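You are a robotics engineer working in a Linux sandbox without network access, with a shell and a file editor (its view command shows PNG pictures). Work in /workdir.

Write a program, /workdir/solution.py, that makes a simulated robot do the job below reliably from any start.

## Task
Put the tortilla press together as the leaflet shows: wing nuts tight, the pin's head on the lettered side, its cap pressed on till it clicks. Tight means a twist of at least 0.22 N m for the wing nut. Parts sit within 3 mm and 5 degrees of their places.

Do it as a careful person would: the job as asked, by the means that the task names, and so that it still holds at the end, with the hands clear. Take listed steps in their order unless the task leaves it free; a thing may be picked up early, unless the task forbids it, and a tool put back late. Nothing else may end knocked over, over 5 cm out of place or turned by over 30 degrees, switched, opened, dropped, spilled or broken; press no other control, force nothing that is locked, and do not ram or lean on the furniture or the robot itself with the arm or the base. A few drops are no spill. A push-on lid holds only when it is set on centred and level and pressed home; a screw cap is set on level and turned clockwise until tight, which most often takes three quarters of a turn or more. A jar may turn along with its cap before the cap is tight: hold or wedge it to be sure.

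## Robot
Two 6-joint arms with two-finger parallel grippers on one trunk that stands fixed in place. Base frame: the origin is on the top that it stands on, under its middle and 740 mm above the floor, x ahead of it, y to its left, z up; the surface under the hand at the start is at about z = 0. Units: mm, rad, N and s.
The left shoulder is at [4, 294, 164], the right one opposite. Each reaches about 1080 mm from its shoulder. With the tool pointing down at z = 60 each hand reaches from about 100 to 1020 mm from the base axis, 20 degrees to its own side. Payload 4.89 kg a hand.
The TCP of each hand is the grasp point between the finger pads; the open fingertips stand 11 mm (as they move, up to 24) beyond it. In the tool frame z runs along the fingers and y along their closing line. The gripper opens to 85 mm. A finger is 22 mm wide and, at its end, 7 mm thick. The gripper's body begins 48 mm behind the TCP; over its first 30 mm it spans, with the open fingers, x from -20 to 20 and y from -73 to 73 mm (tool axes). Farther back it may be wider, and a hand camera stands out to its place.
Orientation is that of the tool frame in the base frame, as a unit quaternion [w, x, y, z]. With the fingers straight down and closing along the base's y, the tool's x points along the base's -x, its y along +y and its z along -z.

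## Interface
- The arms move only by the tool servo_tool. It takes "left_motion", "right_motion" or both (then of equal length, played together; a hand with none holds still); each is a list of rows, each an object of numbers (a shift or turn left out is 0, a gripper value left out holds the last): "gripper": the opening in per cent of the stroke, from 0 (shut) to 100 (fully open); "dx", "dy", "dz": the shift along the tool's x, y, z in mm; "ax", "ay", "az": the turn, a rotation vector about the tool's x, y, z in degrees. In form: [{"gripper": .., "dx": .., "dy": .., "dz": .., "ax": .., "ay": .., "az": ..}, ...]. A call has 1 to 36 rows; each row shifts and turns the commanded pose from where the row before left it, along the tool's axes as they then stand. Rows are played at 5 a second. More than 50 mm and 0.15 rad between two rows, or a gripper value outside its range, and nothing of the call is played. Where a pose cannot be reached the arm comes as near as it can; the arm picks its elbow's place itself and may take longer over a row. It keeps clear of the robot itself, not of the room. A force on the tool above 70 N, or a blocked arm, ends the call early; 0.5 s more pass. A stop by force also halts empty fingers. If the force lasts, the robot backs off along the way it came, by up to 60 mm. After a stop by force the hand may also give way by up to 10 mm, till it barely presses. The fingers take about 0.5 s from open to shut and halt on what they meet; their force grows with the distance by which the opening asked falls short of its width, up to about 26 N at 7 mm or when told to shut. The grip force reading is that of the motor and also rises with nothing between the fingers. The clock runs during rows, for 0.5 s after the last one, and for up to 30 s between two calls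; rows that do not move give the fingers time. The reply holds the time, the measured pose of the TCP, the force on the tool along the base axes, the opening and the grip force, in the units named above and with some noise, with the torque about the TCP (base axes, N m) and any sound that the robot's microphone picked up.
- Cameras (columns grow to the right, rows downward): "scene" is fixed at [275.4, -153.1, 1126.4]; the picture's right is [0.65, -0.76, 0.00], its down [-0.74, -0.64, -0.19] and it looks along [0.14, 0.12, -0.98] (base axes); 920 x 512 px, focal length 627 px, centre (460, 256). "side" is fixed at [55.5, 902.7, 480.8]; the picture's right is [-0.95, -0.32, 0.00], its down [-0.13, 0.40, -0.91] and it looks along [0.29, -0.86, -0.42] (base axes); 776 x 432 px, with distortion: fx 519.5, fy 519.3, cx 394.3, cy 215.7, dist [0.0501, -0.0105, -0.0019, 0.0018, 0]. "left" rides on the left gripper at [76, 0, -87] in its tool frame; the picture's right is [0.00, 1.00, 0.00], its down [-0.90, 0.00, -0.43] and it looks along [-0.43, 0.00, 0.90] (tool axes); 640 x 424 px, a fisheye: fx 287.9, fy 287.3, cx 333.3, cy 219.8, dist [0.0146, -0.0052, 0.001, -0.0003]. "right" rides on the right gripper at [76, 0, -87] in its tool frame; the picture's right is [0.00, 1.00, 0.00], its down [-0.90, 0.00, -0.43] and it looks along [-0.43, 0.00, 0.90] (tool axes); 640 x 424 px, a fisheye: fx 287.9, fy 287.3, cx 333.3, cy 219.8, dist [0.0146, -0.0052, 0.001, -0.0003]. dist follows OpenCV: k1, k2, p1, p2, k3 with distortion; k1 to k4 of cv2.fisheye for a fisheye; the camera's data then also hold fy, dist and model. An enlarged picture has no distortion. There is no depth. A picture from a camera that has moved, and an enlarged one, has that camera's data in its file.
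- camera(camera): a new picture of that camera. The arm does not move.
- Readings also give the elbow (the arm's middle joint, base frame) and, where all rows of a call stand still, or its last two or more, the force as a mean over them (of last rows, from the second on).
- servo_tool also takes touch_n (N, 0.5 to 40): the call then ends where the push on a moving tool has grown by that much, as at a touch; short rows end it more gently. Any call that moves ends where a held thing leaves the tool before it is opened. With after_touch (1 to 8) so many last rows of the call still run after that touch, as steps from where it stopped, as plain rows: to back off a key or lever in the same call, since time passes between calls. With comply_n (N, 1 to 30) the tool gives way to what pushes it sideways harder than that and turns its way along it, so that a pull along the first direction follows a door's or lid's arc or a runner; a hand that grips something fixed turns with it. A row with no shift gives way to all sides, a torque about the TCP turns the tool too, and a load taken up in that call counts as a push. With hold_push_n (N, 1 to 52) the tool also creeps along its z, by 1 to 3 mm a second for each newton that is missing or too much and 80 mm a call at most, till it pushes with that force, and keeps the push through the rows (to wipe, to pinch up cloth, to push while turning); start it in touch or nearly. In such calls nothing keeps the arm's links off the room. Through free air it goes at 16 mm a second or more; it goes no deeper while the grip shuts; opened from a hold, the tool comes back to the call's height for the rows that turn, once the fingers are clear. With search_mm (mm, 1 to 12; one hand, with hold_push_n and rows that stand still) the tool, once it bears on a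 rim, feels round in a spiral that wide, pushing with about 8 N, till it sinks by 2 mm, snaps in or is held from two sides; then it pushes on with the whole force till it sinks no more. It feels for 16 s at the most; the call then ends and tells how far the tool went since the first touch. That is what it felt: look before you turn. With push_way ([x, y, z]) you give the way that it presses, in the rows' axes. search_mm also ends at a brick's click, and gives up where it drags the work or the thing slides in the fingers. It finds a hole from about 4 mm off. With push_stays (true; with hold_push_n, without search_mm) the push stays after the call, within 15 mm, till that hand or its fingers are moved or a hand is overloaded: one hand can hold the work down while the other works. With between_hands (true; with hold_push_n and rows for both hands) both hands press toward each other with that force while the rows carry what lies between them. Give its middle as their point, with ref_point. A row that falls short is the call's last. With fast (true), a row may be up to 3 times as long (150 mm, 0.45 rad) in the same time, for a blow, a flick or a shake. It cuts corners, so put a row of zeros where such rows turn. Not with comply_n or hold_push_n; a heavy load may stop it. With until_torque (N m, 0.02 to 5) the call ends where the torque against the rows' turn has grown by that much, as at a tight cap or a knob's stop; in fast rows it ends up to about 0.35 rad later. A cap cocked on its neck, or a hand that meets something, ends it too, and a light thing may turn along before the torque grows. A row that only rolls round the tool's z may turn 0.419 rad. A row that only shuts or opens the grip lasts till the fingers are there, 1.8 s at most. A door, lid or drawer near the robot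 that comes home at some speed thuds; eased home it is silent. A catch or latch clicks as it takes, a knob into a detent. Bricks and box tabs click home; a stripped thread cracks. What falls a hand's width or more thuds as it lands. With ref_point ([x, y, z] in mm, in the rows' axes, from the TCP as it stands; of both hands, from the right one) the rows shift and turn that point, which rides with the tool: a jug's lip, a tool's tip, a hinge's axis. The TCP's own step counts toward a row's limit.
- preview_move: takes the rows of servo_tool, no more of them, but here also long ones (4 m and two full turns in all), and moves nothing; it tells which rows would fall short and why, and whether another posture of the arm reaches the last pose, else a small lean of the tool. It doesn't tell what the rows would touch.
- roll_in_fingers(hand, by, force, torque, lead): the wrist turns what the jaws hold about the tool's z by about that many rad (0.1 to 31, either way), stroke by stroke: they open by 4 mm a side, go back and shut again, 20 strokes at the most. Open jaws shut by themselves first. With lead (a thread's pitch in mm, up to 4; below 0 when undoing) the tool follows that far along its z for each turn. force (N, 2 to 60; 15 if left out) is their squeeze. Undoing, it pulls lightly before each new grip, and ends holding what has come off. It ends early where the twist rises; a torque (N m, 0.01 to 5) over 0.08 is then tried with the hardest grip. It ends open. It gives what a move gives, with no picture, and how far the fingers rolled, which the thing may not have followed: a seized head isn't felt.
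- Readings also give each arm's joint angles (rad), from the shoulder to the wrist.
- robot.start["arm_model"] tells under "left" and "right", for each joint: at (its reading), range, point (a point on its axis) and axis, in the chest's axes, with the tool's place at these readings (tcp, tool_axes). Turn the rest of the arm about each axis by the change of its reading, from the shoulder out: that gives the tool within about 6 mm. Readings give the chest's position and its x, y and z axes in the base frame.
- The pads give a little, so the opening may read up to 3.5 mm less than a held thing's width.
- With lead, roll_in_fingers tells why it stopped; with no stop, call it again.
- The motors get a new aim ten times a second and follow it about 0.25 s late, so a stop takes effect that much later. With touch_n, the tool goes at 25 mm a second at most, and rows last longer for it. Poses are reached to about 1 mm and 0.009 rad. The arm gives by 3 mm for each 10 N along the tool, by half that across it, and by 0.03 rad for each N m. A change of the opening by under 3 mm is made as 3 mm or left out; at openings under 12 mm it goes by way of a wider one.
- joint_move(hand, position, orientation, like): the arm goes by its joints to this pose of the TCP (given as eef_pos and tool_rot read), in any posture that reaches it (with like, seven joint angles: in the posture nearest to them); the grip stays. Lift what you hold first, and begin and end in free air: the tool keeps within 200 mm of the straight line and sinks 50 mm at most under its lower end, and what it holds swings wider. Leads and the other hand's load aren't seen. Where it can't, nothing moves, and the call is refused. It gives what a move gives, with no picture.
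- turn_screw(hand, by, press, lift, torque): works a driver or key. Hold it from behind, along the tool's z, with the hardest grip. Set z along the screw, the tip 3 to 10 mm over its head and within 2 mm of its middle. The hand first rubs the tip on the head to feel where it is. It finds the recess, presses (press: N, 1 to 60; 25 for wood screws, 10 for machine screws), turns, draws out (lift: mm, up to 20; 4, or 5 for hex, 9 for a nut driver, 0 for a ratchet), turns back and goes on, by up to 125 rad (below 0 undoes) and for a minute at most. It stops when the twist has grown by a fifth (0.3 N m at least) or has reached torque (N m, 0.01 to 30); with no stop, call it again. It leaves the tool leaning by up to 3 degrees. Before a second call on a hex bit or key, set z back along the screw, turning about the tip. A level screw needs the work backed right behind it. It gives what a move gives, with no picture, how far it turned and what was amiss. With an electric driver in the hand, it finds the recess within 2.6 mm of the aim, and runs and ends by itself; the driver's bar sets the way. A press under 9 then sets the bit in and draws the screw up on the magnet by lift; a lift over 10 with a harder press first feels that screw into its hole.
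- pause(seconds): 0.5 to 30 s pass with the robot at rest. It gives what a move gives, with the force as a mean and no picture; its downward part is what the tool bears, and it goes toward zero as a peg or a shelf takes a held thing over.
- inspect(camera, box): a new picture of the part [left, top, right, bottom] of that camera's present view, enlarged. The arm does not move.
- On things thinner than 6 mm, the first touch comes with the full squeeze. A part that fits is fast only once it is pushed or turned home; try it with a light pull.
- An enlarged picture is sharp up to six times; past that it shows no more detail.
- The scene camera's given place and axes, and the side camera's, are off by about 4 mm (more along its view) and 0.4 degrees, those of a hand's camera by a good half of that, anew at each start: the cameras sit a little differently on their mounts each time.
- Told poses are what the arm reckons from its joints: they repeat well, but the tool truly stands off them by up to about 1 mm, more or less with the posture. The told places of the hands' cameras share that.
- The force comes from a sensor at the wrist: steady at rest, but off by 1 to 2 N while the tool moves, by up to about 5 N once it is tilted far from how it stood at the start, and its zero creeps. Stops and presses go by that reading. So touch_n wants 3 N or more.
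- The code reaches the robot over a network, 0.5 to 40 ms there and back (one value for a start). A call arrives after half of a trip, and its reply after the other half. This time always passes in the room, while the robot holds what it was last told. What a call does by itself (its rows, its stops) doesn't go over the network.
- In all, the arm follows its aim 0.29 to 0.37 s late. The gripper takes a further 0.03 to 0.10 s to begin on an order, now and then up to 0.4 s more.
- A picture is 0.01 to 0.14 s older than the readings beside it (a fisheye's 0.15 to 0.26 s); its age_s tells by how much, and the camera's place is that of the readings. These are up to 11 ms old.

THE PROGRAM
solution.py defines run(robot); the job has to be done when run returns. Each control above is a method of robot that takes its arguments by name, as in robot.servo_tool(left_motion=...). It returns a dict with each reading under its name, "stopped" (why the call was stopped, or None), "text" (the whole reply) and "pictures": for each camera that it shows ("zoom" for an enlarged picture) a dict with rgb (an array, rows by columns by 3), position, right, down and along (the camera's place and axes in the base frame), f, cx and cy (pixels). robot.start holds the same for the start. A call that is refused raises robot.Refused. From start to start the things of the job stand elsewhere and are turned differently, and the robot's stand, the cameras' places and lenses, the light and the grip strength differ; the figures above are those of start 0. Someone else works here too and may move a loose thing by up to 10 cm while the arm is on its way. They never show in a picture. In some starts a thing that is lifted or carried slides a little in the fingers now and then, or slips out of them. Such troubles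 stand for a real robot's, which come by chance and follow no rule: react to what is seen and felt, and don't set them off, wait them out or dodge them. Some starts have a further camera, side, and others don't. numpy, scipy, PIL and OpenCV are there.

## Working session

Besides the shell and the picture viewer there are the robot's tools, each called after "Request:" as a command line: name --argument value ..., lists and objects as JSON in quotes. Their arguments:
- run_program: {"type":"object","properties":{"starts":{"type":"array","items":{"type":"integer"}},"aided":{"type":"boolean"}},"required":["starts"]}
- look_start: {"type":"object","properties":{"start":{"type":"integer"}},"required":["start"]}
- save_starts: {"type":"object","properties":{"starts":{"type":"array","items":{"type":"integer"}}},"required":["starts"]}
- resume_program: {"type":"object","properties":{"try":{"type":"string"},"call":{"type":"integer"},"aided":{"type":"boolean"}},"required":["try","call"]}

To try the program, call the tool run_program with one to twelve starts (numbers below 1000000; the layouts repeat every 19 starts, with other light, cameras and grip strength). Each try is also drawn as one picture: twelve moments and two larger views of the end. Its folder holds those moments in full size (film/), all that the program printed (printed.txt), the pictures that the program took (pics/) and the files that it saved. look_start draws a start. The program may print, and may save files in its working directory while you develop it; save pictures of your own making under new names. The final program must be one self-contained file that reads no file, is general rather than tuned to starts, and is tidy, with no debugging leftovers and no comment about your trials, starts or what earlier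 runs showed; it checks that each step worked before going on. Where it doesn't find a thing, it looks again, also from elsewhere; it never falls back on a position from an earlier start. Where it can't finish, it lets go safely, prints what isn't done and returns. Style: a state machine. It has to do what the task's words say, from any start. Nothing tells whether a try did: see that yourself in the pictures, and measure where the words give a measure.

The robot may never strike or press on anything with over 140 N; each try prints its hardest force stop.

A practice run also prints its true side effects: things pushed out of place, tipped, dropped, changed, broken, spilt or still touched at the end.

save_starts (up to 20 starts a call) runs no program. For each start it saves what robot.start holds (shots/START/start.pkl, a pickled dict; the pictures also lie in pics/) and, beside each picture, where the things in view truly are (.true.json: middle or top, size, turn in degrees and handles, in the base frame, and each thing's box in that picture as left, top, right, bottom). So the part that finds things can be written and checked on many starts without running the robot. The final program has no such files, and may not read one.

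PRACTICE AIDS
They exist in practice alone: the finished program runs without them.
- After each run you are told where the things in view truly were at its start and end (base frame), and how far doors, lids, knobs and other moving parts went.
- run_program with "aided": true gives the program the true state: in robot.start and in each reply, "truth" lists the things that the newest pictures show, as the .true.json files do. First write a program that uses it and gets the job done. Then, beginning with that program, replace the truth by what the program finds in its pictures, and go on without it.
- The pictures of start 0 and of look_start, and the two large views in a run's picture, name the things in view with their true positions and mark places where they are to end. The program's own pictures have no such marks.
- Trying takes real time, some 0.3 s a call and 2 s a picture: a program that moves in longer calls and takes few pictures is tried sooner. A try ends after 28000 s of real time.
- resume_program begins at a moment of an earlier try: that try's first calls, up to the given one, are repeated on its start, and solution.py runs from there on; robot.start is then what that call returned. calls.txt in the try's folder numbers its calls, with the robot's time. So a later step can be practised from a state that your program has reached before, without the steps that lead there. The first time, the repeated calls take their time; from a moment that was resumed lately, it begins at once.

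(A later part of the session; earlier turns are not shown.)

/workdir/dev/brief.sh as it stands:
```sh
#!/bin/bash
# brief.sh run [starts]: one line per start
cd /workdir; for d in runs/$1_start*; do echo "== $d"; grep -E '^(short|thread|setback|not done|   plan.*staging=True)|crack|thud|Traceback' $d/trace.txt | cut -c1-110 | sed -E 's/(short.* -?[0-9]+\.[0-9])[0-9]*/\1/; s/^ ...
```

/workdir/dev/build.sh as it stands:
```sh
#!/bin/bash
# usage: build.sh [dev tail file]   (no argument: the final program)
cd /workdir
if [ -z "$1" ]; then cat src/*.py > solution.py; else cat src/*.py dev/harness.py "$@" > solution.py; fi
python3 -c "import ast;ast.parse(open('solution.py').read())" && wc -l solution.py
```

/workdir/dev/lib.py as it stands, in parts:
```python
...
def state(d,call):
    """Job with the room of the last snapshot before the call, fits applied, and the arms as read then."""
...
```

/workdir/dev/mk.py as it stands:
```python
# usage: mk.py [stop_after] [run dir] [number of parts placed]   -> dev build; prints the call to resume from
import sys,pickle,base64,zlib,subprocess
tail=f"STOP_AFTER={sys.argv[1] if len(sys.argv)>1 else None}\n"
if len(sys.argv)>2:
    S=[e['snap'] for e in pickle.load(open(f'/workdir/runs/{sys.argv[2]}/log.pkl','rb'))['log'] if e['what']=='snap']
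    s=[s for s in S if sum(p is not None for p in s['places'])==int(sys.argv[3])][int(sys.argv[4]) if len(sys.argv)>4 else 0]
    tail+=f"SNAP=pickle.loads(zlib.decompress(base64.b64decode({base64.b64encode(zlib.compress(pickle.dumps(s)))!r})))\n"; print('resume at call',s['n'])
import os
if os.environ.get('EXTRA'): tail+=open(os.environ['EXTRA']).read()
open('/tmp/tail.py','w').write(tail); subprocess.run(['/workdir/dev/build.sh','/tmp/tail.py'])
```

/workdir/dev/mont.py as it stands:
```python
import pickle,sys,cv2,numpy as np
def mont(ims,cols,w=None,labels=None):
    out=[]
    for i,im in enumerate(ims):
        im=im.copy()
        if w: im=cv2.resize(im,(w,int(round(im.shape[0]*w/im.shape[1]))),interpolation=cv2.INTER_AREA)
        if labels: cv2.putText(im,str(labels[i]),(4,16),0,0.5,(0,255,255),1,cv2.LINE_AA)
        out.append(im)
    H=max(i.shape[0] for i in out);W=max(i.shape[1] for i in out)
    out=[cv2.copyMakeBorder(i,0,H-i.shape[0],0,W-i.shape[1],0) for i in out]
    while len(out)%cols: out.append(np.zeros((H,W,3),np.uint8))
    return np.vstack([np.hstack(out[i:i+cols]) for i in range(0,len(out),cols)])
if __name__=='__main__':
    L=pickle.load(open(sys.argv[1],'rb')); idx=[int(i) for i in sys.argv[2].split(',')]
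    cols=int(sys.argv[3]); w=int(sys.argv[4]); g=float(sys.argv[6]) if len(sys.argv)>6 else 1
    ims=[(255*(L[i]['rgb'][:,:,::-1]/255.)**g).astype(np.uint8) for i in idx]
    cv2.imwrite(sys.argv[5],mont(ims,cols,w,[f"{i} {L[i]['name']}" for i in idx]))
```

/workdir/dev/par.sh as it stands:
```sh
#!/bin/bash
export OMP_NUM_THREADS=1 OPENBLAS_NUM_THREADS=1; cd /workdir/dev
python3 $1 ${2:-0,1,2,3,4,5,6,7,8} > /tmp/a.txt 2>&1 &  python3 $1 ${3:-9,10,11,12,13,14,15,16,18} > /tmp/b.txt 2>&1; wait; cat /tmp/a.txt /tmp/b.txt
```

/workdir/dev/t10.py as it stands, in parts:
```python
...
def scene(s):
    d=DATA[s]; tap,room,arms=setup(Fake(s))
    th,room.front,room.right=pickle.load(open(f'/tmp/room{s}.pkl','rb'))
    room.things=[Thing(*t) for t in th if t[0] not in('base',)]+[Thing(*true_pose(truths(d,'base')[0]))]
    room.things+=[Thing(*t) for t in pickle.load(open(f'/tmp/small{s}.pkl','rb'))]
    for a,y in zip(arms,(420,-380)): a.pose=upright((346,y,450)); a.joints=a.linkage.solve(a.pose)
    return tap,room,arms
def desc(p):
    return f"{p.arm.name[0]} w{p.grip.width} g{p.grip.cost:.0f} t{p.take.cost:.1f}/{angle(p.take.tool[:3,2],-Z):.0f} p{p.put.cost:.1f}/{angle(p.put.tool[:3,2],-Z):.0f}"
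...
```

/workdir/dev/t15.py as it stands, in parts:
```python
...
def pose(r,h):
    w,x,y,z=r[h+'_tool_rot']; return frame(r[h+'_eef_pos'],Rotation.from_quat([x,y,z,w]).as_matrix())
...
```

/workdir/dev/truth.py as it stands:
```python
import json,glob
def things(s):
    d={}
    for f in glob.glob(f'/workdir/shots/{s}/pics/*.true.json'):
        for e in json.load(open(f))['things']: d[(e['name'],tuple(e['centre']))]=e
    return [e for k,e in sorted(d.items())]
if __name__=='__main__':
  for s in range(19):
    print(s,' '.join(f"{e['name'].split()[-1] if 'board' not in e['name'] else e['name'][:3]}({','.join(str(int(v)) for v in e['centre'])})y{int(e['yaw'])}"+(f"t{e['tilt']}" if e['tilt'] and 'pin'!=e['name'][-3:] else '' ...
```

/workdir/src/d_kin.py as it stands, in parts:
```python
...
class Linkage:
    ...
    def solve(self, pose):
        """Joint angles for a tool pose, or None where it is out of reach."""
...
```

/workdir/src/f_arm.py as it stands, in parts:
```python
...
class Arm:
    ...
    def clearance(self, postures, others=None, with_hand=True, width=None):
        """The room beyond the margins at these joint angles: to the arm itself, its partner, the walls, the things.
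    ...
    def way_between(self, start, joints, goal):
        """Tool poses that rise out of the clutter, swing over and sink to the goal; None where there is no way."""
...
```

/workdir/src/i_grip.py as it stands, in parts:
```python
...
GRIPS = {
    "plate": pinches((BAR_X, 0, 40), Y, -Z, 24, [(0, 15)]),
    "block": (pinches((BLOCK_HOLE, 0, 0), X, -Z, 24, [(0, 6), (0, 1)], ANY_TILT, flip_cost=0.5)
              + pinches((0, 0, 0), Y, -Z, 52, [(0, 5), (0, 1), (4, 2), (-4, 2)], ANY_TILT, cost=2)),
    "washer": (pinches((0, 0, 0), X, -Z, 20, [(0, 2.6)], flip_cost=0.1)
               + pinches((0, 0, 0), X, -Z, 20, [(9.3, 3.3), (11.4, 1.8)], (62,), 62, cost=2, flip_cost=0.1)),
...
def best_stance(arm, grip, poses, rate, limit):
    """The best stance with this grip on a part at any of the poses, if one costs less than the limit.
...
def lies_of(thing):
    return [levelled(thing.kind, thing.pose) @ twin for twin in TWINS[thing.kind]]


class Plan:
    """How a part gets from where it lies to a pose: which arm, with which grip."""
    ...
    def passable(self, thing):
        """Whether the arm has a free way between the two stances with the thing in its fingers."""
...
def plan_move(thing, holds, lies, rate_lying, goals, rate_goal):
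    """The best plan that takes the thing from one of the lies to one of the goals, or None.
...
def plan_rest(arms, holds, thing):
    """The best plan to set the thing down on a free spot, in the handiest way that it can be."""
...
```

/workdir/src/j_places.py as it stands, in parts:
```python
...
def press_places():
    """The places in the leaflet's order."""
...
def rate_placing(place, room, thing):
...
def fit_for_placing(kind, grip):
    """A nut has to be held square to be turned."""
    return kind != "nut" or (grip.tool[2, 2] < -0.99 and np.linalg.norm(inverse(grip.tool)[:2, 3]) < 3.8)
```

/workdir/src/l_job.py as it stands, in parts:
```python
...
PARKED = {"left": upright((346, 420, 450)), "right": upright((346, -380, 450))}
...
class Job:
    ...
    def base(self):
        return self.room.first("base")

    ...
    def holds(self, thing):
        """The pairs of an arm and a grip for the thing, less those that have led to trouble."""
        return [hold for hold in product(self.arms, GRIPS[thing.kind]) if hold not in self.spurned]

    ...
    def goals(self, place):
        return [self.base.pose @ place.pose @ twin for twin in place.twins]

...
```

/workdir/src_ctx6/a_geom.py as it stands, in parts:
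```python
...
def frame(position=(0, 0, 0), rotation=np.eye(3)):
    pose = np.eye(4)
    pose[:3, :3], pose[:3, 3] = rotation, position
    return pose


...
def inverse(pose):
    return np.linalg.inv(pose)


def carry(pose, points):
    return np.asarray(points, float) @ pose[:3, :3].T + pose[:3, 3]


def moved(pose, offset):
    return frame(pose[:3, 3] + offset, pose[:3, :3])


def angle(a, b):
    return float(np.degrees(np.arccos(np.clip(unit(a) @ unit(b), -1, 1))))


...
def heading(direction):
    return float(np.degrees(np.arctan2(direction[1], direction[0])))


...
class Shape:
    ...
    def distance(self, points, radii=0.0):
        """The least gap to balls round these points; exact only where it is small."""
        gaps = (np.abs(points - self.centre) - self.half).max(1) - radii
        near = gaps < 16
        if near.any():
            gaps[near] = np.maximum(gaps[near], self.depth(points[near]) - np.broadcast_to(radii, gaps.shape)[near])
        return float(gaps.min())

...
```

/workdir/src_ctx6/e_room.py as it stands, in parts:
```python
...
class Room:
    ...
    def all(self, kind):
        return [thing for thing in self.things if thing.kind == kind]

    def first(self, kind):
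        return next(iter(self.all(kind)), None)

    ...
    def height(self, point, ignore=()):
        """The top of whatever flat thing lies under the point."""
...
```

```bash
cd /workdir && cat dev/fake.py | head -40; cat > dev/t24.py <<'EOF'
from t10 import *
import t10
s=int(sys.argv[1]); kind=sys.argv[2]; idx=int(sys.argv[3]) if len(sys.argv)>3 else 0
tap,room,arms=scene(s); base=room.first('base'); used=[]
print('walls',room.front,room.right)
for pl in press_places():
    th=[t for t in room.all(pl.kind) if t not in used][0]; used.append(th)
    if pl.kind==kind: break
    th.pose=base.pose@pl.pose
print(th.middle,th.pose[:3,:3])
for t in room.things: print(t.kind,t.middle,heading(t.pose[:3,0]))
rate=rate_placing(pl,room,th)
for arm in arms:
    res=[]
    for grip in GRIPS[kind]:
        take=best_stance(arm,grip,lies_of(th),rate_taking,60)
        put=take and fit_for_placing(kind,grip) and best_stance(arm,grip,[base.pose@pl.pose@t for t in pl.twins],rate,60)
        if take: res.append(f"{grip.point[0]:.0f}/w{grip.width}/{angle(take.tool[:3,2],-Z):.0f}:{take.cost:.0f},{put and round(put.cost)},{put and Plan(arm,grip,take,put).passable(th)}")
    print(arm.name,res)
EOF
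cd dev; (python3 t24.py 10 lever > /tmp/a.txt 2>&1 &  python3 t24.py 9 nut > /tmp/b.txt 2>&1; wait; cat /tmp/a.txt /tmp/b.txt)
```

```text
# kinematic stand-in for the robot: perfect motion, blank pictures
from lib import *
import lib
class Fake:
    class Refused(Exception): pass
    def __init__(s,n):
        s.start=start(n); s.start['truth']=things(n); s.st={k:v for k,v in s.start.items() if k!='pictures'}; s.t=0; s.L={}; s.P={}; s.trace=[]
        for h in('left','right'):
            s.L[h]=Linkage(s.start['arm_model'][h],np.array(s.start['chest position']))
            w,x,y,z=s.start[h+'_tool_rot']; s.P[h]=frame(s.start[h+'_eef_pos'],Rotation.from_quat([x,y,z,w]).as_matrix())
    def servo_tool(s,left_motion=None,right_motion=None,**kw):
        for h,rows in(('left',left_motion),('right',right_motion)):
            if not rows: continue
            assert len(rows)<=36
            for r in rows:
                v=np.array([r.get(k,0) for k in('dx','dy','dz','ax','ay','az')],float); v[3:]=np.radians(v[3:])
                assert np.linalg.norm(v[:3])<=50 and (np.linalg.norm(v[3:])<=.15 or (not v[:5].any() and abs(v[5])<=.419)) or abs(v[5])<=.419 and not v[3:5].any(),v
                s.P[h]=s.P[h]@twist(v)
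                if 'gripper' in r: s.st[h+'_width']=r['gripper']*.85
            s.t+=.2*len(rows)+.5
            q=s.L[h].solve(s.P[h]); assert q is not None,(h,s.P[h])
            x,y,z,w=Rotation.from_matrix(s.P[h][:3,:3]).as_quat()
            s.st.update({h+'_eef_pos':s.P[h][:3,3].tolist(),h+'_tool_rot':[w,x,y,z],h+'_joint angles':np.insert(q,2,0).tolist()})
        return dict(s.st,t=s.t,stopped=None,text='')
    def preview_move(s,**kw): return dict(text='')
    def inspect(s,camera,box):
        c=s.P[camera]@CAMERA_MOUNT
        return dict(pictures={'zoom':dict(rgb=np.zeros((64,64,3),np.uint8),position=c[:3,3],right=c[:3,0],down=c[:3,1],along=c[:3,2],f=100,cx=32,cy=32)})
    def camera(s,camera):
        p=s.inspect(camera,None)['pictures']['zoom']; return dict(pictures={camera:dict(s.start['pictures'][camera],**{k:p[k] for k in('position','right','down','along')})})
def load(*tails):
    g={}
    exec(compile(''.join(open(f).read() for f in sorted(glob.glob('/workdir/src/*.py'))+['/workdir/dev/harness.py']+list(tails)),'sol','exec'),g)
    return g
if __name__=='__main__':
    os.chdir('/tmp'); g=load('/workdir/dev/'+sys.argv[1])
    for n in sys.argv[2].split(','):
        t=time.time(); f=Fake(int(n)); g['run'](f); print('start',n,'sim',round(f.t),'cpu',round(time.time()-t,1))
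walls 748.0 -588.0
[271.51 379.99  22.23] [[ 0.02  1.   -0.05]
 [-1.    0.02  0.  ]
 [ 0.    0.05  1.  ]]
plate [364.17  54.48  51.98] -89.00000000000001
plate board [380.24 381.91  10.19] 89.90790034038112
fittings board [ 378.1  -240.88   11.91] -90.14969399819965
leaflet [619.24  56.22 137.71] 0.032782600954492404
lever [271.51 379.99  22.23] -89.063305528956
base [364.  64.  56.] -89.00000000000001
block [422.1  -56.    35.98] -89.00000000000001
nut [422.33 -69.    59.98] -89.00000000000001
pin [ 389.96 -305.05   21.49] 89.86936410786254
block [310.12 -57.96  35.98] -89.00000000000001
washer [422.33 -69.    48.98] -89.00000000000001
washer [310.35 -70.96  48.98] -89.00000000000001
nut [310.35 -70.96  59.98] -89.00000000000001
cap [ 238.42 -118.03    9.72] -1.4968922606858446
left []
right []
walls 696.0 -688.0
[ 347.71 -477.12    5.4 ] [[ 0.69 -0.3  -0.66]
 [-0.73 -0.28 -0.63]
 [-0.    0.91 -0.41]]
plate [319.83 -65.48  51.98] -85.0
plate board [338.09 273.51   5.79] 89.91682233660973
fittings board [ 328.56 -341.34   11.18] -89.95778973814645
leaflet [574.09 -51.92 135.94] -0.17070085168742188
lever [171.49 256.66  16.86] -113.42100853389252
base [319. -56.  56.] -85.0
nut [ 347.71 -477.12    5.4 ] -46.55517248474412
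block [ 385.33 -171.66   35.98] -85.0
pin [ 339.91 -405.42   20.36] 90.25386563781029
block [ 273.76 -181.42   35.98] -85.0
nut [ 405.45 -354.72   19.78] -1.893299317147526
cap [ 254.23 -321.82   19.07] 0.4894682076849612
washer [ 386.47 -184.61   48.98] -85.0
washer [ 274.89 -194.37   48.98] -85.0
left []
right ['0/w36/6:5,False,False', '0/w36/6:5,False,False', '0/w36/6:5,False,False', '0/w36/6:5,False,False']
```

```bash
cd /workdir && cat > dev/t25.py <<'EOF'
from t10 import *
rng=np.random.default_rng(1)
for s in map(int,sys.argv[1].split(',')):
    tap,room,arms=scene(s); base=room.first('base'); used=[]; out=f'{s} '; t0=time.time()
    fb=room.first('fittings board'); fb.pose[2,3]=0
    for pl in press_places()[:5]:
        th=[t for t in room.all(pl.kind) if t not in used][0]; used.append(th)
        if pl.kind=='washer':
            home=th.middle
            for trial in range(2):
                while True:
                    p=home+np.r_[rng.uniform(-70,70,2),0]; p[2]=room.height(p)+1; th.pose=frame(p)
                    if min(t.shape.distance(carry(inverse(t.pose),carry(th.pose,th.shape.corners)+[0,0,.6]),0) for t in room.things if t is not th)>0: break
                for k in range(2):
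                    p=plan_move(th,list(product(arms,GRIPS['washer'])),lies_of(th),rate_taking,[base.pose@pl.pose@t for t in pl.twins],rate_placing(pl,room,th))
                    if p: break
                    q=plan_rest(arms,list(product(arms,GRIPS[th.kind])),th)
                    if not q: break
                    out+=f'|STAGE '+desc(q); th.pose=q.put.part
                out+=f'|{carry(inverse(fb.pose),th.middle).round()} '+(desc(p) if p else 'NONE')
        th.pose=base.pose@pl.pose
    print(out,round(time.time()-t0),flush=True)
EOF
time dev/par.sh t25.py 0,1,2,4,7 9,10,12,14,16
cat > dev/t26.py <<'EOF'
from lib import *
job=state('019_start17',392); th=job.room.first('lever'); pl=job.place; print(pl.name,th.middle)
for a in job.arms: a.pose=PARKED[a.name]; a.joints=a.linkage.solve(a.pose)
p=plan_move(th,job.holds(th),lies_of(th),rate_taking,job.goals(pl),rate_placing(pl,job.room,th))
print(p and (p.arm.name,p.grip.point,p.take.tool,p.take.cost,p.put.cost))
if p:
    arm=p.arm; lifted=moved(p.take.tool,45*Z); arm.load,arm.hold=th,inverse(p.grip.tool)
    print(np.min([arm.clearance([arm.linkage.solve(q)]) for q in arm.way_between(lifted,arm.linkage.solve(lifted),p.put.tool)],0))
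EOF
cd dev && python3 t26.py
```

```text
0 |[-123.   25.    1.] NONE|[-126.  -27.    1.] NONE|[ 9. -8. 11.] r w20 g3 t5.9/62 p3.4/62|[15. 64. 11.] r w20 g3 t5.6/62 p3.4/62 33
1 |[-66.  55.  11.] r w20 g3 t5.6/62 p3.6/62|[-101.   -5.   11.] r w20 g3 t5.6/62 p3.6/62|[ 13. -32.  11.] r w20 g3 t5.9/62 p4.0/62|[ 33. -22.  11.] r w20 g3 t9.5/62 p4.0/62 20
2 |[-28.  52.  11.] r w20 g3 t5.6/62 p4.7/62|[-128.   22.    1.] NONE|[-28.  87.  11.] r w20 g3 t5.5/62 p3.4/62|[31. 23. 11.] r w20 g3 t6.1/62 p3.4/62 24
4 |[-127.  -29.    1.] NONE|[-101.   36.   11.] l w20 g3 t6.4/62 p4.2/62|[ -6. -45.  11.] r w20 g3 t6.1/62 p3.6/62|[59. 14. 11.] r w20 g3 t6.1/62 p3.6/62 25
7 |[-28.  32.  11.] r w20 g3 t5.8/62 p4.5/62|[-63.  67.  11.] r w20 g3 t5.8/62 p4.5/62|STAGE r w20 g3 t6.1/62 p6.4/62|STAGE r w20 g3 t5.6/62 p6.4/62|[-23.  88.  11.] NONE|STAGE r w20 g3 t5.8/62 p6.4/62|STAGE r w20 g3 t5.6/62 p6.4/62|[-23.  88.  11.] NONE 48
9 |[-124.   21.    1.] NONE|[-50.  -7.  11.] NONE|[-6. 55. 11.] r w20 g3 t5.9/62 p3.9/62|[-41.  -5.  11.] NONE 34
10 |[-47. -31.  11.] r w20 g3 t7.8/62 p4.9/62|[-27. -21.  11.] r w20 g3 t5.9/62 p4.9/62|[30. 56. 11.] r w20 g3 t7.5/62 p3.5/62|[-32.  85.  11.] r w20 g3 t5.6/62 p3.5/62 20
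12 |[-30.  25.  11.] r w20 g3 t6.6/62 p4.3/62|[-127.  -28.    1.] NONE|[-40.  37.  11.] r w20 g3 t6.0/62 p3.8/62|[ -5. -45.  11.] r w20 g3 t6.2/62 p3.8/62 24
14 |[-27.  31.  11.] NONE|[-62.  65.  11.] r w20 g3 t5.6/62 p4.9/62|[-36.  19.  11.] r w20 g3 t6.2/62 p3.4/62|[-46. -32.  11.] NONE 30
16 |[-102.   46.   11.] r w20 g3 t5.9/62 p4.5/62|[-103.  -23.   11.] r w20 g3 t5.8/62 p4.5/62|[-52.  70.  11.] r w20 g3 t5.8/62 p3.5/62|[ 2. 74. 11.] r w20 g3 t5.6/62 p3.5/62 19
lever [268.25 377.42  22.26]
('left', array([65.,  0.,  0.]), array([[ -0.01,   1.  ,   0.01, 267.28],
       [  0.87,   0.01,  -0.5 , 442.54],
       [ -0.5 ,   0.  ,  -0.87,  41.39],
       [  0.  ,   0.  ,   0.  ,   1.  ]]), np.float64(3.554326243637707), np.float64(1.4992603934010094))
[ 14.76  68.41  73.11 -26.82]
real	2m32.007s
user	4m38.286s
sys	0m0.203s
```

```bash
cd /workdir && python3 dev/mk.py 5 020_start0 3; ls runs | tail -5; sed -n 55,66p runs/020_start0/calls.txt | cut -c1-150
```

```text
027_start0
028_start0
029_start0
030_start0
031_start0
55 108.0 s inspect
56 110.7 s servo_tool
57 110.7 s inspect
58 112.7 s servo_tool
59 117.3 s servo_tool
60 118.8 s servo_tool
61 120.0 s servo_tool
62 122.3 s servo_tool
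63 123.8 s servo_tool
64 125.5 s servo_tool
65 125.6 s inspect
66 127.3 s servo_toolTraceback (most recent call last):
  File "/workdir/dev/mk.py", line 6, in <module>
    s=[s for s in S if sum(p is not None for p in s['places'])==int(sys.argv[3])][int(sys.argv[4]) if len(sys.argv)>4 else 0]
      ~~~~~~~~~~~~~~~~~~~~~~~~~~~~~~~~~~~~~~~~~~~~~~~~~~~~~~~~~~~~~~~~~~~~~~~~~~~^^^^^^^^^^^^^^^^^^^^^^^^^^^^^^^^^^^^^^^^^^^^
IndexError: list index out of range
```

```bash
cd /workdir && python3 dev/mk.py
```

```text
2449 solution.py
```

Request:
run_program --starts '[19,21,27,29,32,33,36,37]'

```text
start 19: the program ran to its end; ended at 1060 s after 500 calls; force stops 0; side effects: none; picture: runs/032_start19/film.png
truly, at the start (base frame, mm): press base middle [386.0, 58.0, 56.0], turned -91.0 degrees; top plate middle [398.0, 358.0, 38.0], turned -93.0 degrees; press lever middle [248.0, 334.0, 22.0], turned -89.0 degrees; lever pin middle [379.0, -308.0, 21.0], turned -86.0 degrees; bearing block middle [246.0, -227.0, 22.0], turned 107.0 degrees; washer middle [380.0, -182.0, 19.0], turned 4.0 degrees; bearing block middle [479.0, -267.0, 22.0], turned 74.0 degrees; washer middle [384.0, -242.0, 19.0], turned 4.0 degrees; pin cap middle [374.0, -402.0, 9.0], turned -112.0 degrees; wing nut middle [279.0, -132.0, 10.0], turned -170.0 degrees; wing nut middle [192.0, -144.0, 10.0], turned 58.0 degrees; press leaflet middle [628.0, 52.0, 133.0], turned -89.0 degrees; fittings board middle [364.0, -244.0, 11.0], turned -86.0 degrees; plate board middle [387.0, 373.0, 5.0], turned -89.0 degrees
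truly, at the end (base frame, mm): press base middle [384.0, 56.0, 56.0], turned -92.0 degrees; top plate middle [384.0, 47.0, 52.0], turned -92.0 degrees; press lever middle [384.0, 65.0, 92.0], turned -92.0 degrees; lever pin middle [385.0, 184.0, 91.0], turned -92.0 degrees; bearing block middle [326.0, -63.0, 36.0], turned -93.0 degrees; washer middle [437.0, -80.0, 49.0], turned 96.0 degrees; bearing block middle [436.0, -66.0, 36.0], turned -91.0 degrees; washer middle [325.0, -76.0, 49.0], turned 84.0 degrees; pin cap middle [428.0, 183.0, 91.0], turned 88.0 degrees; wing nut middle [324.0, -76.0, 60.0], turned 99.0 degrees; wing nut middle [436.0, -80.0, 60.0], turned -175.0 degrees; plate board middle [387.0, 373.0, 5.0], turned -89.0 degrees
end t 1060.3 calls 500

start 21: the program ran to its end; ended at 660 s after 376 calls; force stops 0; side effects: none; picture: runs/032_start21/film.png
truly, at the start (base frame, mm): press base middle [371.0, 70.0, 56.0], turned -95.0 degrees; top plate middle [429.0, 396.0, 38.0], turned -89.0 degrees; press lever middle [215.0, 462.0, 19.0], turned -114.0 degrees; lever pin middle [383.0, -309.0, 21.0], turned -86.0 degrees; bearing block middle [431.0, -132.0, 22.0], turned 91.0 degrees; washer middle [382.0, -184.0, 19.0], turned 4.0 degrees; bearing block middle [541.0, -325.0, 12.0], turned -45.0 degrees; washer middle [387.0, -244.0, 19.0], turned 4.0 degrees; pin cap middle [531.0, -263.0, 9.0], turned 71.0 degrees; wing nut middle [236.0, -69.0, 10.0], turned 102.0 degrees; wing nut middle [240.0, -357.0, 11.0], turned 6.0 degrees; press leaflet middle [631.0, 74.0, 133.0], turned -89.0 degrees; fittings board middle [367.0, -245.0, 11.0], turned -86.0 degrees; plate board middle [389.0, 395.0,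 5.0], turned -89.0 degrees
truly, at the end (base frame, mm): press base middle [371.0, 70.0, 56.0], turned -95.0 degrees; top plate middle [370.0, 61.0, 52.0], turned -95.0 degrees; press lever middle [215.0, 462.0, 19.0], turned -114.0 degrees; lever pin middle [383.0, -309.0, 21.0], turned -86.0 degrees; bearing block middle [304.0, -45.0, 36.0], turned -94.0 degrees; washer middle [330.0, -170.0, 19.0], turned 5.0 degrees; bearing block middle [416.0, -55.0, 36.0], turned -95.0 degrees; washer middle [414.0, -68.0, 49.0], turned 107.0 degrees; pin cap middle [531.0, -263.0, 9.0], turned 71.0 degrees; wing nut middle [236.0, -69.0, 10.0], turned 102.0 degrees; wing nut middle [240.0, -357.0, 11.0], turned 6.0 degrees; plate board middle [389.0, 395.0, 5.0], turned -89.0 degrees
setback: the washer slipped out of the fingers
setback: no way to take the washer
setback: no way to take the washer
setback: no way to take the washer
setback: a close look does not show the washer
setback: the washer was not found
setback: a close look does not show the washer
setback: a close look does not show the washer
setback: the washer was not found
setback: no way to take the washer
setback: no way to take the washer
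setback: no way to take the washer
setback: a close look does not show the washer
not done: the washer on the lettered side
not done: the wing nut on the plain side
not done: the wing nut on the lettered side
not done: the lever
not done: the lever pin
not done: the pin cap
end t 660.1 calls 376

start 27: the program ran to its end; ended at 1484 s after 725 calls; force stops 0; side effects: none; picture: runs/032_start27/film.png
truly, at the start (base frame, mm): press base middle [346.0, -47.0, 56.0], turned -89.0 degrees; top plate middle [358.0, 309.0, 38.0], turned -95.0 degrees; press lever middle [201.0, 105.0, 20.0], turned -91.0 degrees; lever pin middle [340.0, -405.0, 21.0], turned -90.0 degrees; bearing block middle [391.0, -461.0, 19.0], turned 107.0 degrees; washer middle [348.0, -280.0, 19.0], turned 0.0 degrees; bearing block middle [445.0, -349.0, 22.0], turned -54.0 degrees; washer middle [348.0, -340.0, 19.0], turned 0.0 degrees; pin cap middle [169.0, -184.0, 9.0], turned -71.0 degrees; wing nut middle [145.0, -230.0, 10.0], turned 1.0 degrees; wing nut middle [237.0, -317.0, 20.0], turned -48.0 degrees; press leaflet middle [573.0, -50.0, 133.0], turned -90.0 degrees; fittings board middle [328.0, -340.0, 11.0], turned -90.0 degrees
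truly, at the end (base frame, mm): press base middle [345.0, -49.0, 56.0], turned -90.0 degrees; top plate middle [345.0, -59.0, 52.0], turned -90.0 degrees; press lever middle [345.0, -40.0, 92.0], turned -91.0 degrees; lever pin middle [343.0, 78.0, 91.0], turned 90.0 degrees; bearing block middle [289.0, -170.0, 36.0], turned -87.0 degrees; washer middle [401.0, -183.0, 49.0], turned 79.0 degrees; bearing block middle [401.0, -170.0, 36.0], turned -90.0 degrees; washer middle [289.0, -184.0, 49.0], turned 99.0 degrees; pin cap middle [386.0, 78.0, 91.0], turned 90.0 degrees; wing nut middle [289.0, -183.0, 60.0], turned -24.0 degrees; wing nut middle [401.0, -184.0, 60.0], turned -3.0 degrees; fittings board middle [328.0, -339.0, 11.0], turned -90.0 degrees
setback: the washer on the lettered side does not go in
setback: the pin slipped out of the fingers
setback: the pin slipped out of the fingers
setback: the pin slipped out of the fingers
end t 1484.2 calls 725

start 29: the program ran to its end; ended at 1110 s after 530 calls; force stops 0; side effects: none; picture: runs/032_start29/film.png
truly, at the start (base frame, mm): press base middle [364.0, 64.0, 56.0], turned -89.0 degrees; top plate middle [428.0, 432.0, 38.0], turned 98.0 degrees; press lever middle [271.0, 382.0, 22.0], turned -90.0 degrees; lever pin middle [389.0, -305.0, 21.0], turned -90.0 degrees; bearing block middle [526.0, -288.0, 12.0], turned -78.0 degrees; washer middle [398.0, -180.0, 19.0], turned 0.0 degrees; bearing block middle [392.0, -384.0, 12.0], turned 171.0 degrees; washer middle [398.0, -240.0, 19.0], turned 0.0 degrees; pin cap middle [238.0, -118.0, 9.0], turned -36.0 degrees; wing nut middle [462.0, -365.0, 10.0], turned 150.0 degrees; wing nut middle [365.0, -166.0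, 20.0], turned 101.0 degrees; press leaflet middle [619.0, 59.0, 133.0], turned -90.0 degrees; fittings board middle [378.0, -240.0, 11.0], turned -90.0 degrees; plate board middle [381.0, 382.0, 5.0], turned -90.0 degrees
truly, at the end (base frame, mm): press base middle [364.0, 63.0, 56.0], turned -89.0 degrees; top plate middle [365.0, 54.0, 52.0], turned -89.0 degrees; press lever middle [364.0, 72.0, 92.0], turned -89.0 degrees; lever pin middle [358.0, 191.0, 91.0], turned -89.0 degrees; bearing block middle [310.0, -58.0, 36.0], turned -89.0 degrees; washer middle [422.0, -70.0, 49.0], turned 48.0 degrees; bearing block middle [422.0, -57.0, 36.0], turned -89.0 degrees; washer middle [310.0, -72.0, 49.0], turned 113.0 degrees; pin cap middle [401.0, 192.0, 91.0], turned 91.0 degrees; wing nut middle [421.0, -70.0, 60.0], turned 115.0 degrees; wing nut middle [310.0, -72.0, 60.0], turned 5.0 degrees; plate board middle [381.0, 382.0, 5.0], turned -90.0 degrees
end t 1109.7 calls 530

start 32: the program ran to its end; ended at 997 s after 497 calls; force stops 0; side effects: none; picture: runs/032_start32/film.png
truly, at the start (base frame, mm): press base middle [370.0, 52.0, 56.0], turned -94.0 degrees; top plate middle [428.0, 388.0, 38.0], turned -91.0 degrees; press lever middle [278.0, 390.0, 22.0], turned -91.0 degrees; lever pin middle [377.0, -306.0, 21.0], turned -88.0 degrees; bearing block middle [512.0, -309.0, 17.0], turned -169.0 degrees; washer middle [382.0, -180.0, 19.0], turned 2.0 degrees; bearing block middle [332.0, -379.0, 17.0], turned 74.0 degrees; washer middle [384.0, -240.0, 19.0], turned 2.0 degrees; pin cap middle [277.0, -245.0, 19.0], turned -21.0 degrees; wing nut middle [455.0, -369.0, 10.0], turned -69.0 degrees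; wing nut middle [463.0, -169.0, 20.0], turned -104.0 degrees; press leaflet middle [618.0, 59.0, 133.0], turned -91.0 degrees; fittings board middle [364.0, -241.0, 11.0], turned -88.0 degrees
truly, at the end (base frame, mm): press base middle [369.0, 50.0, 56.0], turned -94.0 degrees; top plate middle [368.0, 40.0, 52.0], turned -94.0 degrees; press lever middle [370.0, 59.0, 92.0], turned -94.0 degrees; lever pin middle [375.0, 178.0, 91.0], turned -94.0 degrees; bearing block middle [417.0, -74.0, 36.0], turned -94.0 degrees; washer middle [416.0, -87.0, 49.0], turned 109.0 degrees; bearing block middle [305.0, -67.0, 36.0], turned -94.0 degrees; washer middle [304.0, -80.0, 49.0], turned 63.0 degrees; pin cap middle [418.0, 175.0, 91.0], turned -94.0 degrees; wing nut middle [415.0, -88.0, 60.0], turned 8.0 degrees; wing nut middle [304.0, -80.0, 60.0], turned 178.0 degrees; plate board middle [388.0, 388.0, 5.0], turned -91.0 degrees
end t 996.5 calls 497

start 33: the program ran to its end; ended at 70 s after 65 calls; force stops 0; side effects: none; picture: runs/032_start33/film.png
truly, at the start (base frame, mm): press base middle [382.0, 62.0, 56.0], turned -85.0 degrees; top plate middle [423.0, 394.0, 38.0], turned -91.0 degrees; press lever middle [219.0, 284.0, 18.0], turned -100.0 degrees; lever pin middle [389.0, -305.0, 21.0], turned -90.0 degrees; bearing block middle [551.0, -287.0, 12.0], turned -33.0 degrees; washer middle [398.0, -180.0, 19.0], turned 0.0 degrees; bearing block middle [283.0, -363.0, 19.0], turned 45.0 degrees; washer middle [398.0, -240.0, 19.0], turned 0.0 degrees; pin cap middle [206.0, -113.0, 9.0], turned -72.0 degrees; wing nut middle [216.0, -17.0, 10.0], turned 95.0 degrees; wing nut middle [346.0, -165.0, 20.0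], turned -45.0 degrees; press leaflet middle [614.0, 65.0, 133.0], turned -91.0 degrees; fittings board middle [378.0, -240.0, 11.0], turned -90.0 degrees; plate board middle [383.0, 394.0, 5.0], turned -91.0 degrees
truly, at the end (base frame, mm): press base middle [382.0, 62.0, 56.0], turned -85.0 degrees; top plate middle [423.0, 394.0, 38.0], turned -91.0 degrees; press lever middle [219.0, 284.0, 18.0], turned -100.0 degrees; lever pin middle [389.0, -305.0, 21.0], turned -90.0 degrees; bearing block middle [551.0, -287.0, 12.0], turned -33.0 degrees; washer middle [398.0, -180.0, 19.0], turned 0.0 degrees; bearing block middle [283.0, -363.0, 19.0], turned 45.0 degrees; washer middle [398.0, -240.0, 19.0], turned 0.0 degrees; pin cap middle [206.0, -113.0, 9.0], turned -72.0 degrees; wing nut middle [216.0, -17.0, 10.0], turned 95.0 degrees; wing nut middle [346.0, -165.0, 20.0], turned -45.0 degrees; plate board middle [383.0, 394.0, 5.0], turned -91.0 degrees
setback: no free way for the right arm
setback: no free way for the right arm
setback: no free way for the right arm
setback: no free way for the right arm
setback: no free way for the right arm
setback: no free way for the right arm
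setback: no free way for the right arm
setback: no free way for the right arm
setback: no free way for the right arm
setback: no free way for the right arm
setback: no free way for the right arm
setback: no free way for the right arm
setback: no free way for the right arm
setback: no free way for the right arm
not done: the top plate
not done: the bearing block on the plain side
not done: the bearing block on the lettered side
not done: the washer on the plain side
not done: the washer on the lettered side
not done: the wing nut on the plain side
not done: the wing nut on the lettered side
not done: the lever
not done: the lever pin
not done: the pin cap
end t 70.4 calls 65

start 36: the program ran to its end; ended at 1018 s after 493 calls; force stops 0; side effects: none; picture: runs/032_start36/film.png
truly, at the start (base frame, mm): press base middle [396.0, 52.0, 56.0], turned -88.0 degrees; top plate middle [418.0, 380.0, 38.0], turned -89.0 degrees; press lever middle [268.0, 378.0, 22.0], turned -89.0 degrees; lever pin middle [390.0, -305.0, 21.0], turned -90.0 degrees; bearing block middle [472.0, -160.0, 22.0], turned -19.0 degrees; washer middle [398.0, -180.0, 19.0], turned 0.0 degrees; bearing block middle [485.0, -349.0, 22.0], turned -9.0 degrees; washer middle [398.0, -240.0, 19.0], turned 0.0 degrees; pin cap middle [528.0, -266.0, 9.0], turned -163.0 degrees; wing nut middle [552.0, -209.0, 10.0], turned 136.0 degrees; wing nut middle [342.0, -381.0, 10.0], turned -105.0 degrees; press leaflet middle [618.0, 58.0, 133.0], turned -89.0 degrees; fittings board middle [378.0, -240.0, 11.0], turned -90.0 degrees
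truly, at the end (base frame, mm): press base middle [394.0, 52.0, 56.0], turned -88.0 degrees; top plate middle [395.0, 42.0, 52.0], turned -88.0 degrees; press lever middle [395.0, 60.0, 92.0], turned -89.0 degrees; lever pin middle [387.0, 179.0, 91.0], turned -88.0 degrees; bearing block middle [342.0, -71.0, 36.0], turned -88.0 degrees; washer middle [454.0, -81.0, 49.0], turned 53.0 degrees; bearing block middle [455.0, -67.0, 36.0], turned -88.0 degrees; washer middle [343.0, -84.0, 49.0], turned 82.0 degrees; pin cap middle [430.0, 181.0, 91.0], turned -88.0 degrees; wing nut middle [342.0, -84.0, 60.0], turned 99.0 degrees; wing nut middle [454.0, -81.0, 60.0], turned -61.0 degrees; plate board middle [378.0, 379.0, 5.0], turned -89.0 degrees
end t 1017.7 calls 493

start 37: the program ran to its end; ended at 1029 s after 505 calls; force stops 0; side effects: none; picture: runs/032_start37/film.png
truly, at the start (base frame, mm): press base middle [395.0, 61.0, 56.0], turned -88.0 degrees; top plate middle [429.0, 413.0, 38.0], turned -6.0 degrees; press lever middle [214.0, 162.0, 12.0], turned -92.0 degrees; lever pin middle [390.0, -305.0, 21.0], turned -90.0 degrees; bearing block middle [230.0, -216.0, 12.0], turned 91.0 degrees; washer middle [398.0, -180.0, 19.0], turned 0.0 degrees; bearing block middle [496.0, -256.0, 22.0], turned 14.0 degrees; washer middle [398.0, -240.0, 19.0], turned 0.0 degrees; pin cap middle [460.0, -383.0, 9.0], turned 177.0 degrees; wing nut middle [244.0, -88.0, 10.0], turned 83.0 degrees; wing nut middle [210.0, -152.0, 10.0], turned 103.0 degrees; press leaflet middle [627.0, 56.0, 133.0], turned -92.0 degrees; fittings board middle [378.0, -240.0, 11.0], turned -90.0 degrees; plate board middle [398.0, 387.0,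 5.0], turned -91.0 degrees
truly, at the end (base frame, mm): press base middle [395.0, 60.0, 56.0], turned -89.0 degrees; top plate middle [395.0, 51.0, 52.0], turned -89.0 degrees; press lever middle [395.0, 69.0, 92.0], turned -89.0 degrees; lever pin middle [389.0, 188.0, 91.0], turned -89.0 degrees; bearing block middle [341.0, -62.0, 36.0], turned -89.0 degrees; washer middle [454.0, -73.0, 49.0], turned 68.0 degrees; bearing block middle [454.0, -60.0, 36.0], turned -88.0 degrees; washer middle [342.0, -75.0, 49.0], turned 92.0 degrees; pin cap middle [432.0, 189.0, 91.0], turned -89.0 degrees; wing nut middle [454.0, -72.0, 60.0], turned -31.0 degrees; wing nut middle [342.0, -75.0, 60.0], turned 75.0 degrees; plate board middle [398.0, 387.0, 5.0], turned -91.0 degrees
end t 1029.3 calls 505
```

```bash
cd /workdir; dev/brief.sh 032; grep -n "washer on the lettered" -A60 runs/032_start21/trace.txt | cut -c1-260 | head -90
```

```text
== runs/032_start19
0.6|0.3|9.5|after search 0.1|0.8|1.7|Pleft w14 g0.7 take 2.1/1deg/o28 put 1.2/0deg|5.8|T2.5,-7.97|6.6|T3.15,-7.34|-0.2|-0.1|2.3
== runs/032_start21
0.0|0.3|0.3|setback: the washer slipped out of the fingers|1.8|setback: no way to take the washer|setback: no way to take the washer|setback: no way to take the washer|setback: a close look does not show the washer|setback: the washer was not found|setback: a close look does not show the washer|setback: a close look does not show the washer|setback: the washer was not found|setback: no way to take the washer|setback: no way to take the washer|setback: no way to take the washer|setback: a close look does not show the washer|not done: the washer lettered|not done: the wing nut plain|not done: the wing nut lettered|not done: the lever|not done: the lever pin|not done: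 the pin cap
== runs/032_start27
-0.0|1.2|-0.5|0.6|4.9|after search 4.7|5.1|after search 5.3|5.1|after search 5.0|setback: the washer lettered does not go in|0.5|Pright w36 g1.6 take 1.8/15deg/o50 put 0.8/15deg|5.4|T2.01,-7.78|Pright w36 g1.6 take 1.8/16deg/o50 put 0.8/15deg|5.9|T3.35,-5.78|-0.3|setback: the pin slipped out of the fingers|setback: the pin slipped out of the fingers|74.0|setback: the pin slipped out of the fingers|1.6|3.2
== runs/032_start29
2.1|Pright w52 g5.6 take 1.2/1deg/o66 put 0.7/0deg|Pright w52 g4.5 take 2.0/45deg/o66 put 3.1/45deg|-0.6|0.6|0.4|0.8|6.0|T3.33,-7.75|6.4|T3.25,-6.48|-0.4|0.4|1.3
== runs/032_start32
-0.3|0.0|0.5|4.2|0.7|5.2|T3.49,-7.91|4.5|T2.04,-8.14|0.2|0.0|2.0
== runs/032_start33
setback: no free way for the right arm|setback: no free way for the right arm|setback: no free way for the right arm|setback: no free way for the right arm|setback: no free way for the right arm|setback: no free way for the right arm|setback: no free way for the right arm|setback: no free way for the right arm|setback: no free way for the right arm|setback: no free way for the right arm|setback: no free way for the right arm|setback: no free way for the right arm|setback: no free way for the right arm|setback: no free way for the right arm|not done: the top plate|not done: the bearing block plain|not done: the bearing block lettered|not done: the washer plain|not done: the washer lettered|not done: the wing nut plain|not done: the wing nut lettered|not done: the lever|not done: the lever pin|not done: the pin cap
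== runs/032_start36
0.4|-0.0|-0.4|9.4|after search 2.0|1.9|6.9|T2.73,-5.64|5.5|T3.56,-5.88|-0.5|-0.1|1.7
== runs/032_start37
0.0|-0.7|0.5|2.3|1.7|5.5|T2.81,-5.82|5.7|T2.88,-3.83|0.0|1.3|0.8
111:inspect call 209 t=353 cpu=44 mem=320 washer on the lettered side
112-   examine washer q=0.97 moved [  -0.5   -2.6   -0.6    3.7 -168.5  -61.2] pics [211, 213] 
113-make_plan call 213 t=358 cpu=44 mem=320 
114-setback: no way to take the washer
115-recover call 214 t=362 cpu=50 mem=320 
116-survey call 214 t=362 cpu=50 mem=320 
117-    base [371, 70, 56]; plate board [390, 395, 5]; fittings board [367, -245, 11]; leaflet [635, 70, 131]; lever [215, 463, 17]; pin [383, -309, 21]; nut [237, -69, 11]; nut [239, -361, -1]; cap [531, -263, 9]; washer [331, -173, 20]
118-choose call 224 t=380 cpu=52 mem=325 
119:inspect call 224 t=380 cpu=52 mem=325 washer on the lettered side
120-   examine washer q=0.94 moved [  0.1   3.8   1.4 145.2  -0.3  -7.8] pics [227, 229] 
121-make_plan call 229 t=389 cpu=53 mem=325 
122-setback: no way to take the washer
123-recover call 230 t=393 cpu=58 mem=325 
124-survey call 230 t=393 cpu=58 mem=325 
125-    base [371, 70, 56]; plate board [390, 395, 5]; fittings board [367, -246, 10]; leaflet [635, 70, 131]; lever [215, 463, 17]; pin [383, -309, 21]; nut [237, -69, 11]; nut [239, -361, -1]; cap [531, -263, 9]; washer [332, -170, 10]
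126-choose call 240 t=412 cpu=60 mem=325 
127:inspect call 240 t=412 cpu=60 mem=325 washer on the lettered side
128-   examine washer q=0.87 moved [ -2.1  -7.4   6.8 141.4   0.   -4.4] pics [242, 244] 
129-make_plan call 244 t=419 cpu=61 mem=325 
130-setback: no way to take the washer
131-recover call 245 t=423 cpu=67 mem=325 
132-survey call 245 t=423 cpu=67 mem=325 
133-    base [371, 70, 56]; plate board [390, 395, 5]; fittings board [367, -245, 10]; leaflet [635, 70, 131]; lever [215, 463, 17]; pin [383, -309, 21]; nut [237, -69, 11]; nut [239, -361, -1]; cap [531, -263, 9]; washer [331, -168, 20]
134-choose call 256 t=443 cpu=68 mem=328 
135:inspect call 256 t=443 cpu=68 mem=328 washer on the lettered side
136-   examine washer q=0.68 moved [-0.7 -2.3  0.7 33.4 -3.6  7.7] pics [259, 261] 
137-setback: a close look does not show the washer
138-recover call 261 t=452 cpu=69 mem=328 
139-survey call 261 t=452 cpu=69 mem=328 
140-    base [371, 70, 56]; plate board [390, 395, 5]; fittings board [367, -245, 10]; leaflet [635, 70, 131]; lever [215, 463, 17]; pin [383, -309, 21]; nut [237, -69, 11]; nut [239, -361, -1]; cap [531, -263, 9]
141-choose call 271 t=466 cpu=75 mem=328 
142-setback: the washer was not found
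143-recover call 271 t=466 cpu=75 mem=328 
144-survey call 271 t=466 cpu=75 mem=328 
145-    base [371, 70, 56]; plate board [390, 395, 5]; fittings board [367, -245, 10]; leaflet [635, 70, 131]; lever [215, 463, 17]; pin [383, -309, 21]; nut [237, -69, 11]; nut [239, -361, -1]; cap [531, -263, 9]; washer [332, -171, 16]
146-choose call 282 t=487 cpu=77 mem=328 
147:inspect call 282 t=487 cpu=77 mem=328 washer on the lettered side
148-   examine washer q=0.74 moved [ -1.7  -1.    2.8 118.9  -6.6   1.9] pics [284, 286] 
149-setback: a close look does not show the washer
150-recover call 286 t=494 cpu=78 mem=328 
151-survey call 286 t=494 cpu=78 mem=328 
152-    base [371, 70, 56]; plate board [390, 395, 5]; fittings board [367, -245, 10]; leaflet [635, 70, 131]; lever [215, 463, 17]; pin [383, -309, 21]; nut [237, -69, 11]; nut [239, -361, -1]; cap [531, -263, 9]; washer [309, -68, 28]
153-choose call 297 t=510 cpu=81 mem=329 
154:inspect call 297 t=510 cpu=81 mem=329 washer on the lettered side
155-   examine washer q=0.66 moved [ -7.9  -1.2  -9.9  30.7 105.4 110.5] pics [300, 302] 
156-setback: a close look does not show the washer
157-recover call 302 t=520 cpu=81 mem=329 
158-survey call 302 t=520 cpu=81 mem=329 
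159-    base [371, 70, 56]; plate board [390, 395, 5]; fittings board [367, -245, 10]; leaflet [635, 70, 131]; lever [215, 463, 17]; pin [383, -309, 21]; nut [237, -69, 11]; nut [239, -361, -1]; cap [531, -263, 9]
160-choose call 312 t=535 cpu=88 mem=329 
161-setback: the washer was not found
162-recover call 312 t=535 cpu=88 mem=329 
163-survey call 312 t=535 cpu=88 mem=329 
164-    base [371, 70, 56]; plate board [390, 395, 5]; fittings board [367, -245, 10]; leaflet [635, 70, 131]; lever [215, 463, 17]; pin [383, -309, 21]; nut [237, -69, 11]; nut [239, -361, -1]; cap [531, -263, 9]; washer [333, -171, 12]
165-choose call 323 t=555 cpu=90 mem=329 
166:inspect call 323 t=555 cpu=90 mem=329 washer on the lettered side
167-   examine washer q=0.90 moved [ -2.4  -4.9   4.8 147.1   1.1  -7.7] pics [325, 327] 
168-make_plan call 327 t=562 cpu=90 mem=329 
169-setback: no way to take the washer
170-recover call 328 t=566 cpu=96 mem=329 
171-survey call 328 t=566 cpu=96 mem=329 
172-    base [371, 70, 56]; plate board [390, 395, 5]; fittings board [367, -246, 10]; leaflet [635, 70, 131]; lever [215, 463, 17]; pin [383, -309, 21]; nut [237, -69, 11]; nut [239, -361, -1]; cap [531, -263, 9]; washer [331, -168, 20]
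173-choose call 339 t=587 cpu=98 mem=329 
174:inspect call 339 t=587 cpu=98 mem=329 washer on the lettered side
175-   examine washer q=0.85 moved [ 0.9 -3.3 -0.5 38.  -1.3 10.9] pics [342, 344] 
176-make_plan call 344 t=595 cpu=98 mem=329 
177-setback: no way to take the washer
178-recover call 345 t=599 cpu=104 mem=329 
179-survey call 345 t=599 cpu=104 mem=329 
180-    base [371, 70, 56]; plate board [390, 395, 5]; fittings board [367, -246, 10]; leaflet [635, 70, 131]; lever [215, 463, 17]; pin [383, -309, 21]; nut [237, -69, 11]; nut [239, -361, -1]; cap [531, -263, 9]; washer [332, -170, 12]
181-choose call 355 t=618 cpu=106 mem=329 
182:inspect call 355 t=618 cpu=106 mem=329 washer on the lettered side
183-   examine washer q=0.77 moved [ -1.5  -5.4   4.2 135.8   3.5   2.5] pics [358, 360] 
184-make_plan call 360 t=627 cpu=106 mem=329 
185-setback: no way to take the washer
186-recover call 361 t=631 cpu=112 mem=329 
187-survey call 361 t=631 cpu=112 mem=329 
188-    base [371, 70, 56]; plate board [390, 395, 5]; fittings board [367, -246, 10]; leaflet [635, 70, 131]; lever [215, 463, 17]; pin [383, -309, 21]; nut [237, -69, 11]; nut [239, -361, -1]; cap [531, -263, 9]; washer [332, -168, 11]
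189-choose call 371 t=649 cpu=114 mem=329 
190:inspect call 371 t=649 cpu=114 mem=329 washer on the lettered side
191-   examine washer q=0.67 moved [ -3.9  -6.4   7.  116.9  -5.1  -2.7] pics [373, 375] 
192-setback: a close look does not show the washer
193-recover call 375 t=656 cpu=114 mem=329 
194-finish call 375 t=656 cpu=114 mem=329 
195-report call 376 t=660 cpu=115 mem=329 
196:not done: the washer on the lettered side
197-not done: the wing nut on the plain side
198-not done: the wing nut on the lettered side
199-not done: the lever
200-not done: the lever pin
```

```bash
cd /workdir && head -20 runs/032_start33/trace.txt | cut -c1-200; cat dev/show.py dev/calls.py
```

```text
get_ready call 0 t=0 cpu=1 mem=101 
survey call 17 t=16 cpu=1 mem=192 
setback: no free way for the right arm
recover call 21 t=20 cpu=2 mem=192 
survey call 21 t=20 cpu=2 mem=192 
setback: no free way for the right arm
recover call 25 t=24 cpu=2 mem=192 
survey call 25 t=24 cpu=2 mem=192 
setback: no free way for the right arm
recover call 29 t=29 cpu=2 mem=192 
survey call 29 t=29 cpu=2 mem=192 
setback: no free way for the right arm
recover call 33 t=34 cpu=2 mem=192 
survey call 33 t=34 cpu=2 mem=192 
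setback: no free way for the right arm
recover call 37 t=38 cpu=2 mem=192 
survey call 37 t=38 cpu=2 mem=192 
setback: no free way for the right arm
recover call 41 t=43 cpu=2 mem=192 
survey call 41 t=43 cpu=2 mem=192 
# usage: show.py run n1,n2 [width]  -> my/a.png with the fits that used those picture calls
from lib import *
d=sys.argv[1]; D=runlog(d); ims=[]; W=int(sys.argv[3]) if len(sys.argv)>3 else 380
for n in map(int,sys.argv[2].split(',')):
    E=[e for e in D['log'] if e['what']=='fit' and any(v['call']==n for v in e['views'])]
    if not E: ims.append(gam(png(d,n))); continue
    e=E[-1]; pv=[v for v in e['views'] if v['call']==n][0]; v=unpack(d,pv)
    ims.append(cv2.putText(draw(v,[(SHAPES[e['kind']],e['pose'])]),f"{n} {e['name']} {e['q']:.2f}",(4,26),0,.9,(0,255,255),2))
cv2.imwrite('/workdir/my/a.png',mont(ims,min(len(ims),1520//W),W))
from lib import *
np.set_printoptions(precision=2,suppress=True,linewidth=200)
d=sys.argv[1]; D=runlog(d); a,b=int(sys.argv[2]),int(sys.argv[3])
def P(r,h):
    w,x,y,z=r[h+'_tool_rot']; return frame(r[h+'_eef_pos'],Rotation.from_quat([x,y,z,w]).as_matrix())
last=None
for n,name,kw,r in D['calls']:
    if name!='servo_tool': continue
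    if a<=n<=b and last:
        for h in('left','right'):
            rows=kw.get(h+'_motion')
            if not rows: continue
            T=P(last,h)
            for q in rows: T=T@twist(np.array([q.get(k,0) for k in('dx','dy','dz','ax','ay','az')])*[1,1,1,np.pi/180,np.pi/180,np.pi/180])
            print(n,h[0],len(rows),'cmd',T[:3,3]-P(last,h)[:3,3],'got',P(r,h)[:3,3]-P(last,h)[:3,3],'at',r[h+'_eef_pos'],round(heading(-P(r,h)[:3,0])),'F',r[h+'_wrist_force'],r[h+'_width'],[k[:6] for k in kw if 'motion' not in k],[q['gripper'] for q in rows if 'gripper' in q] or '','STOP' if r['stopped'] else '')
    last=r
```

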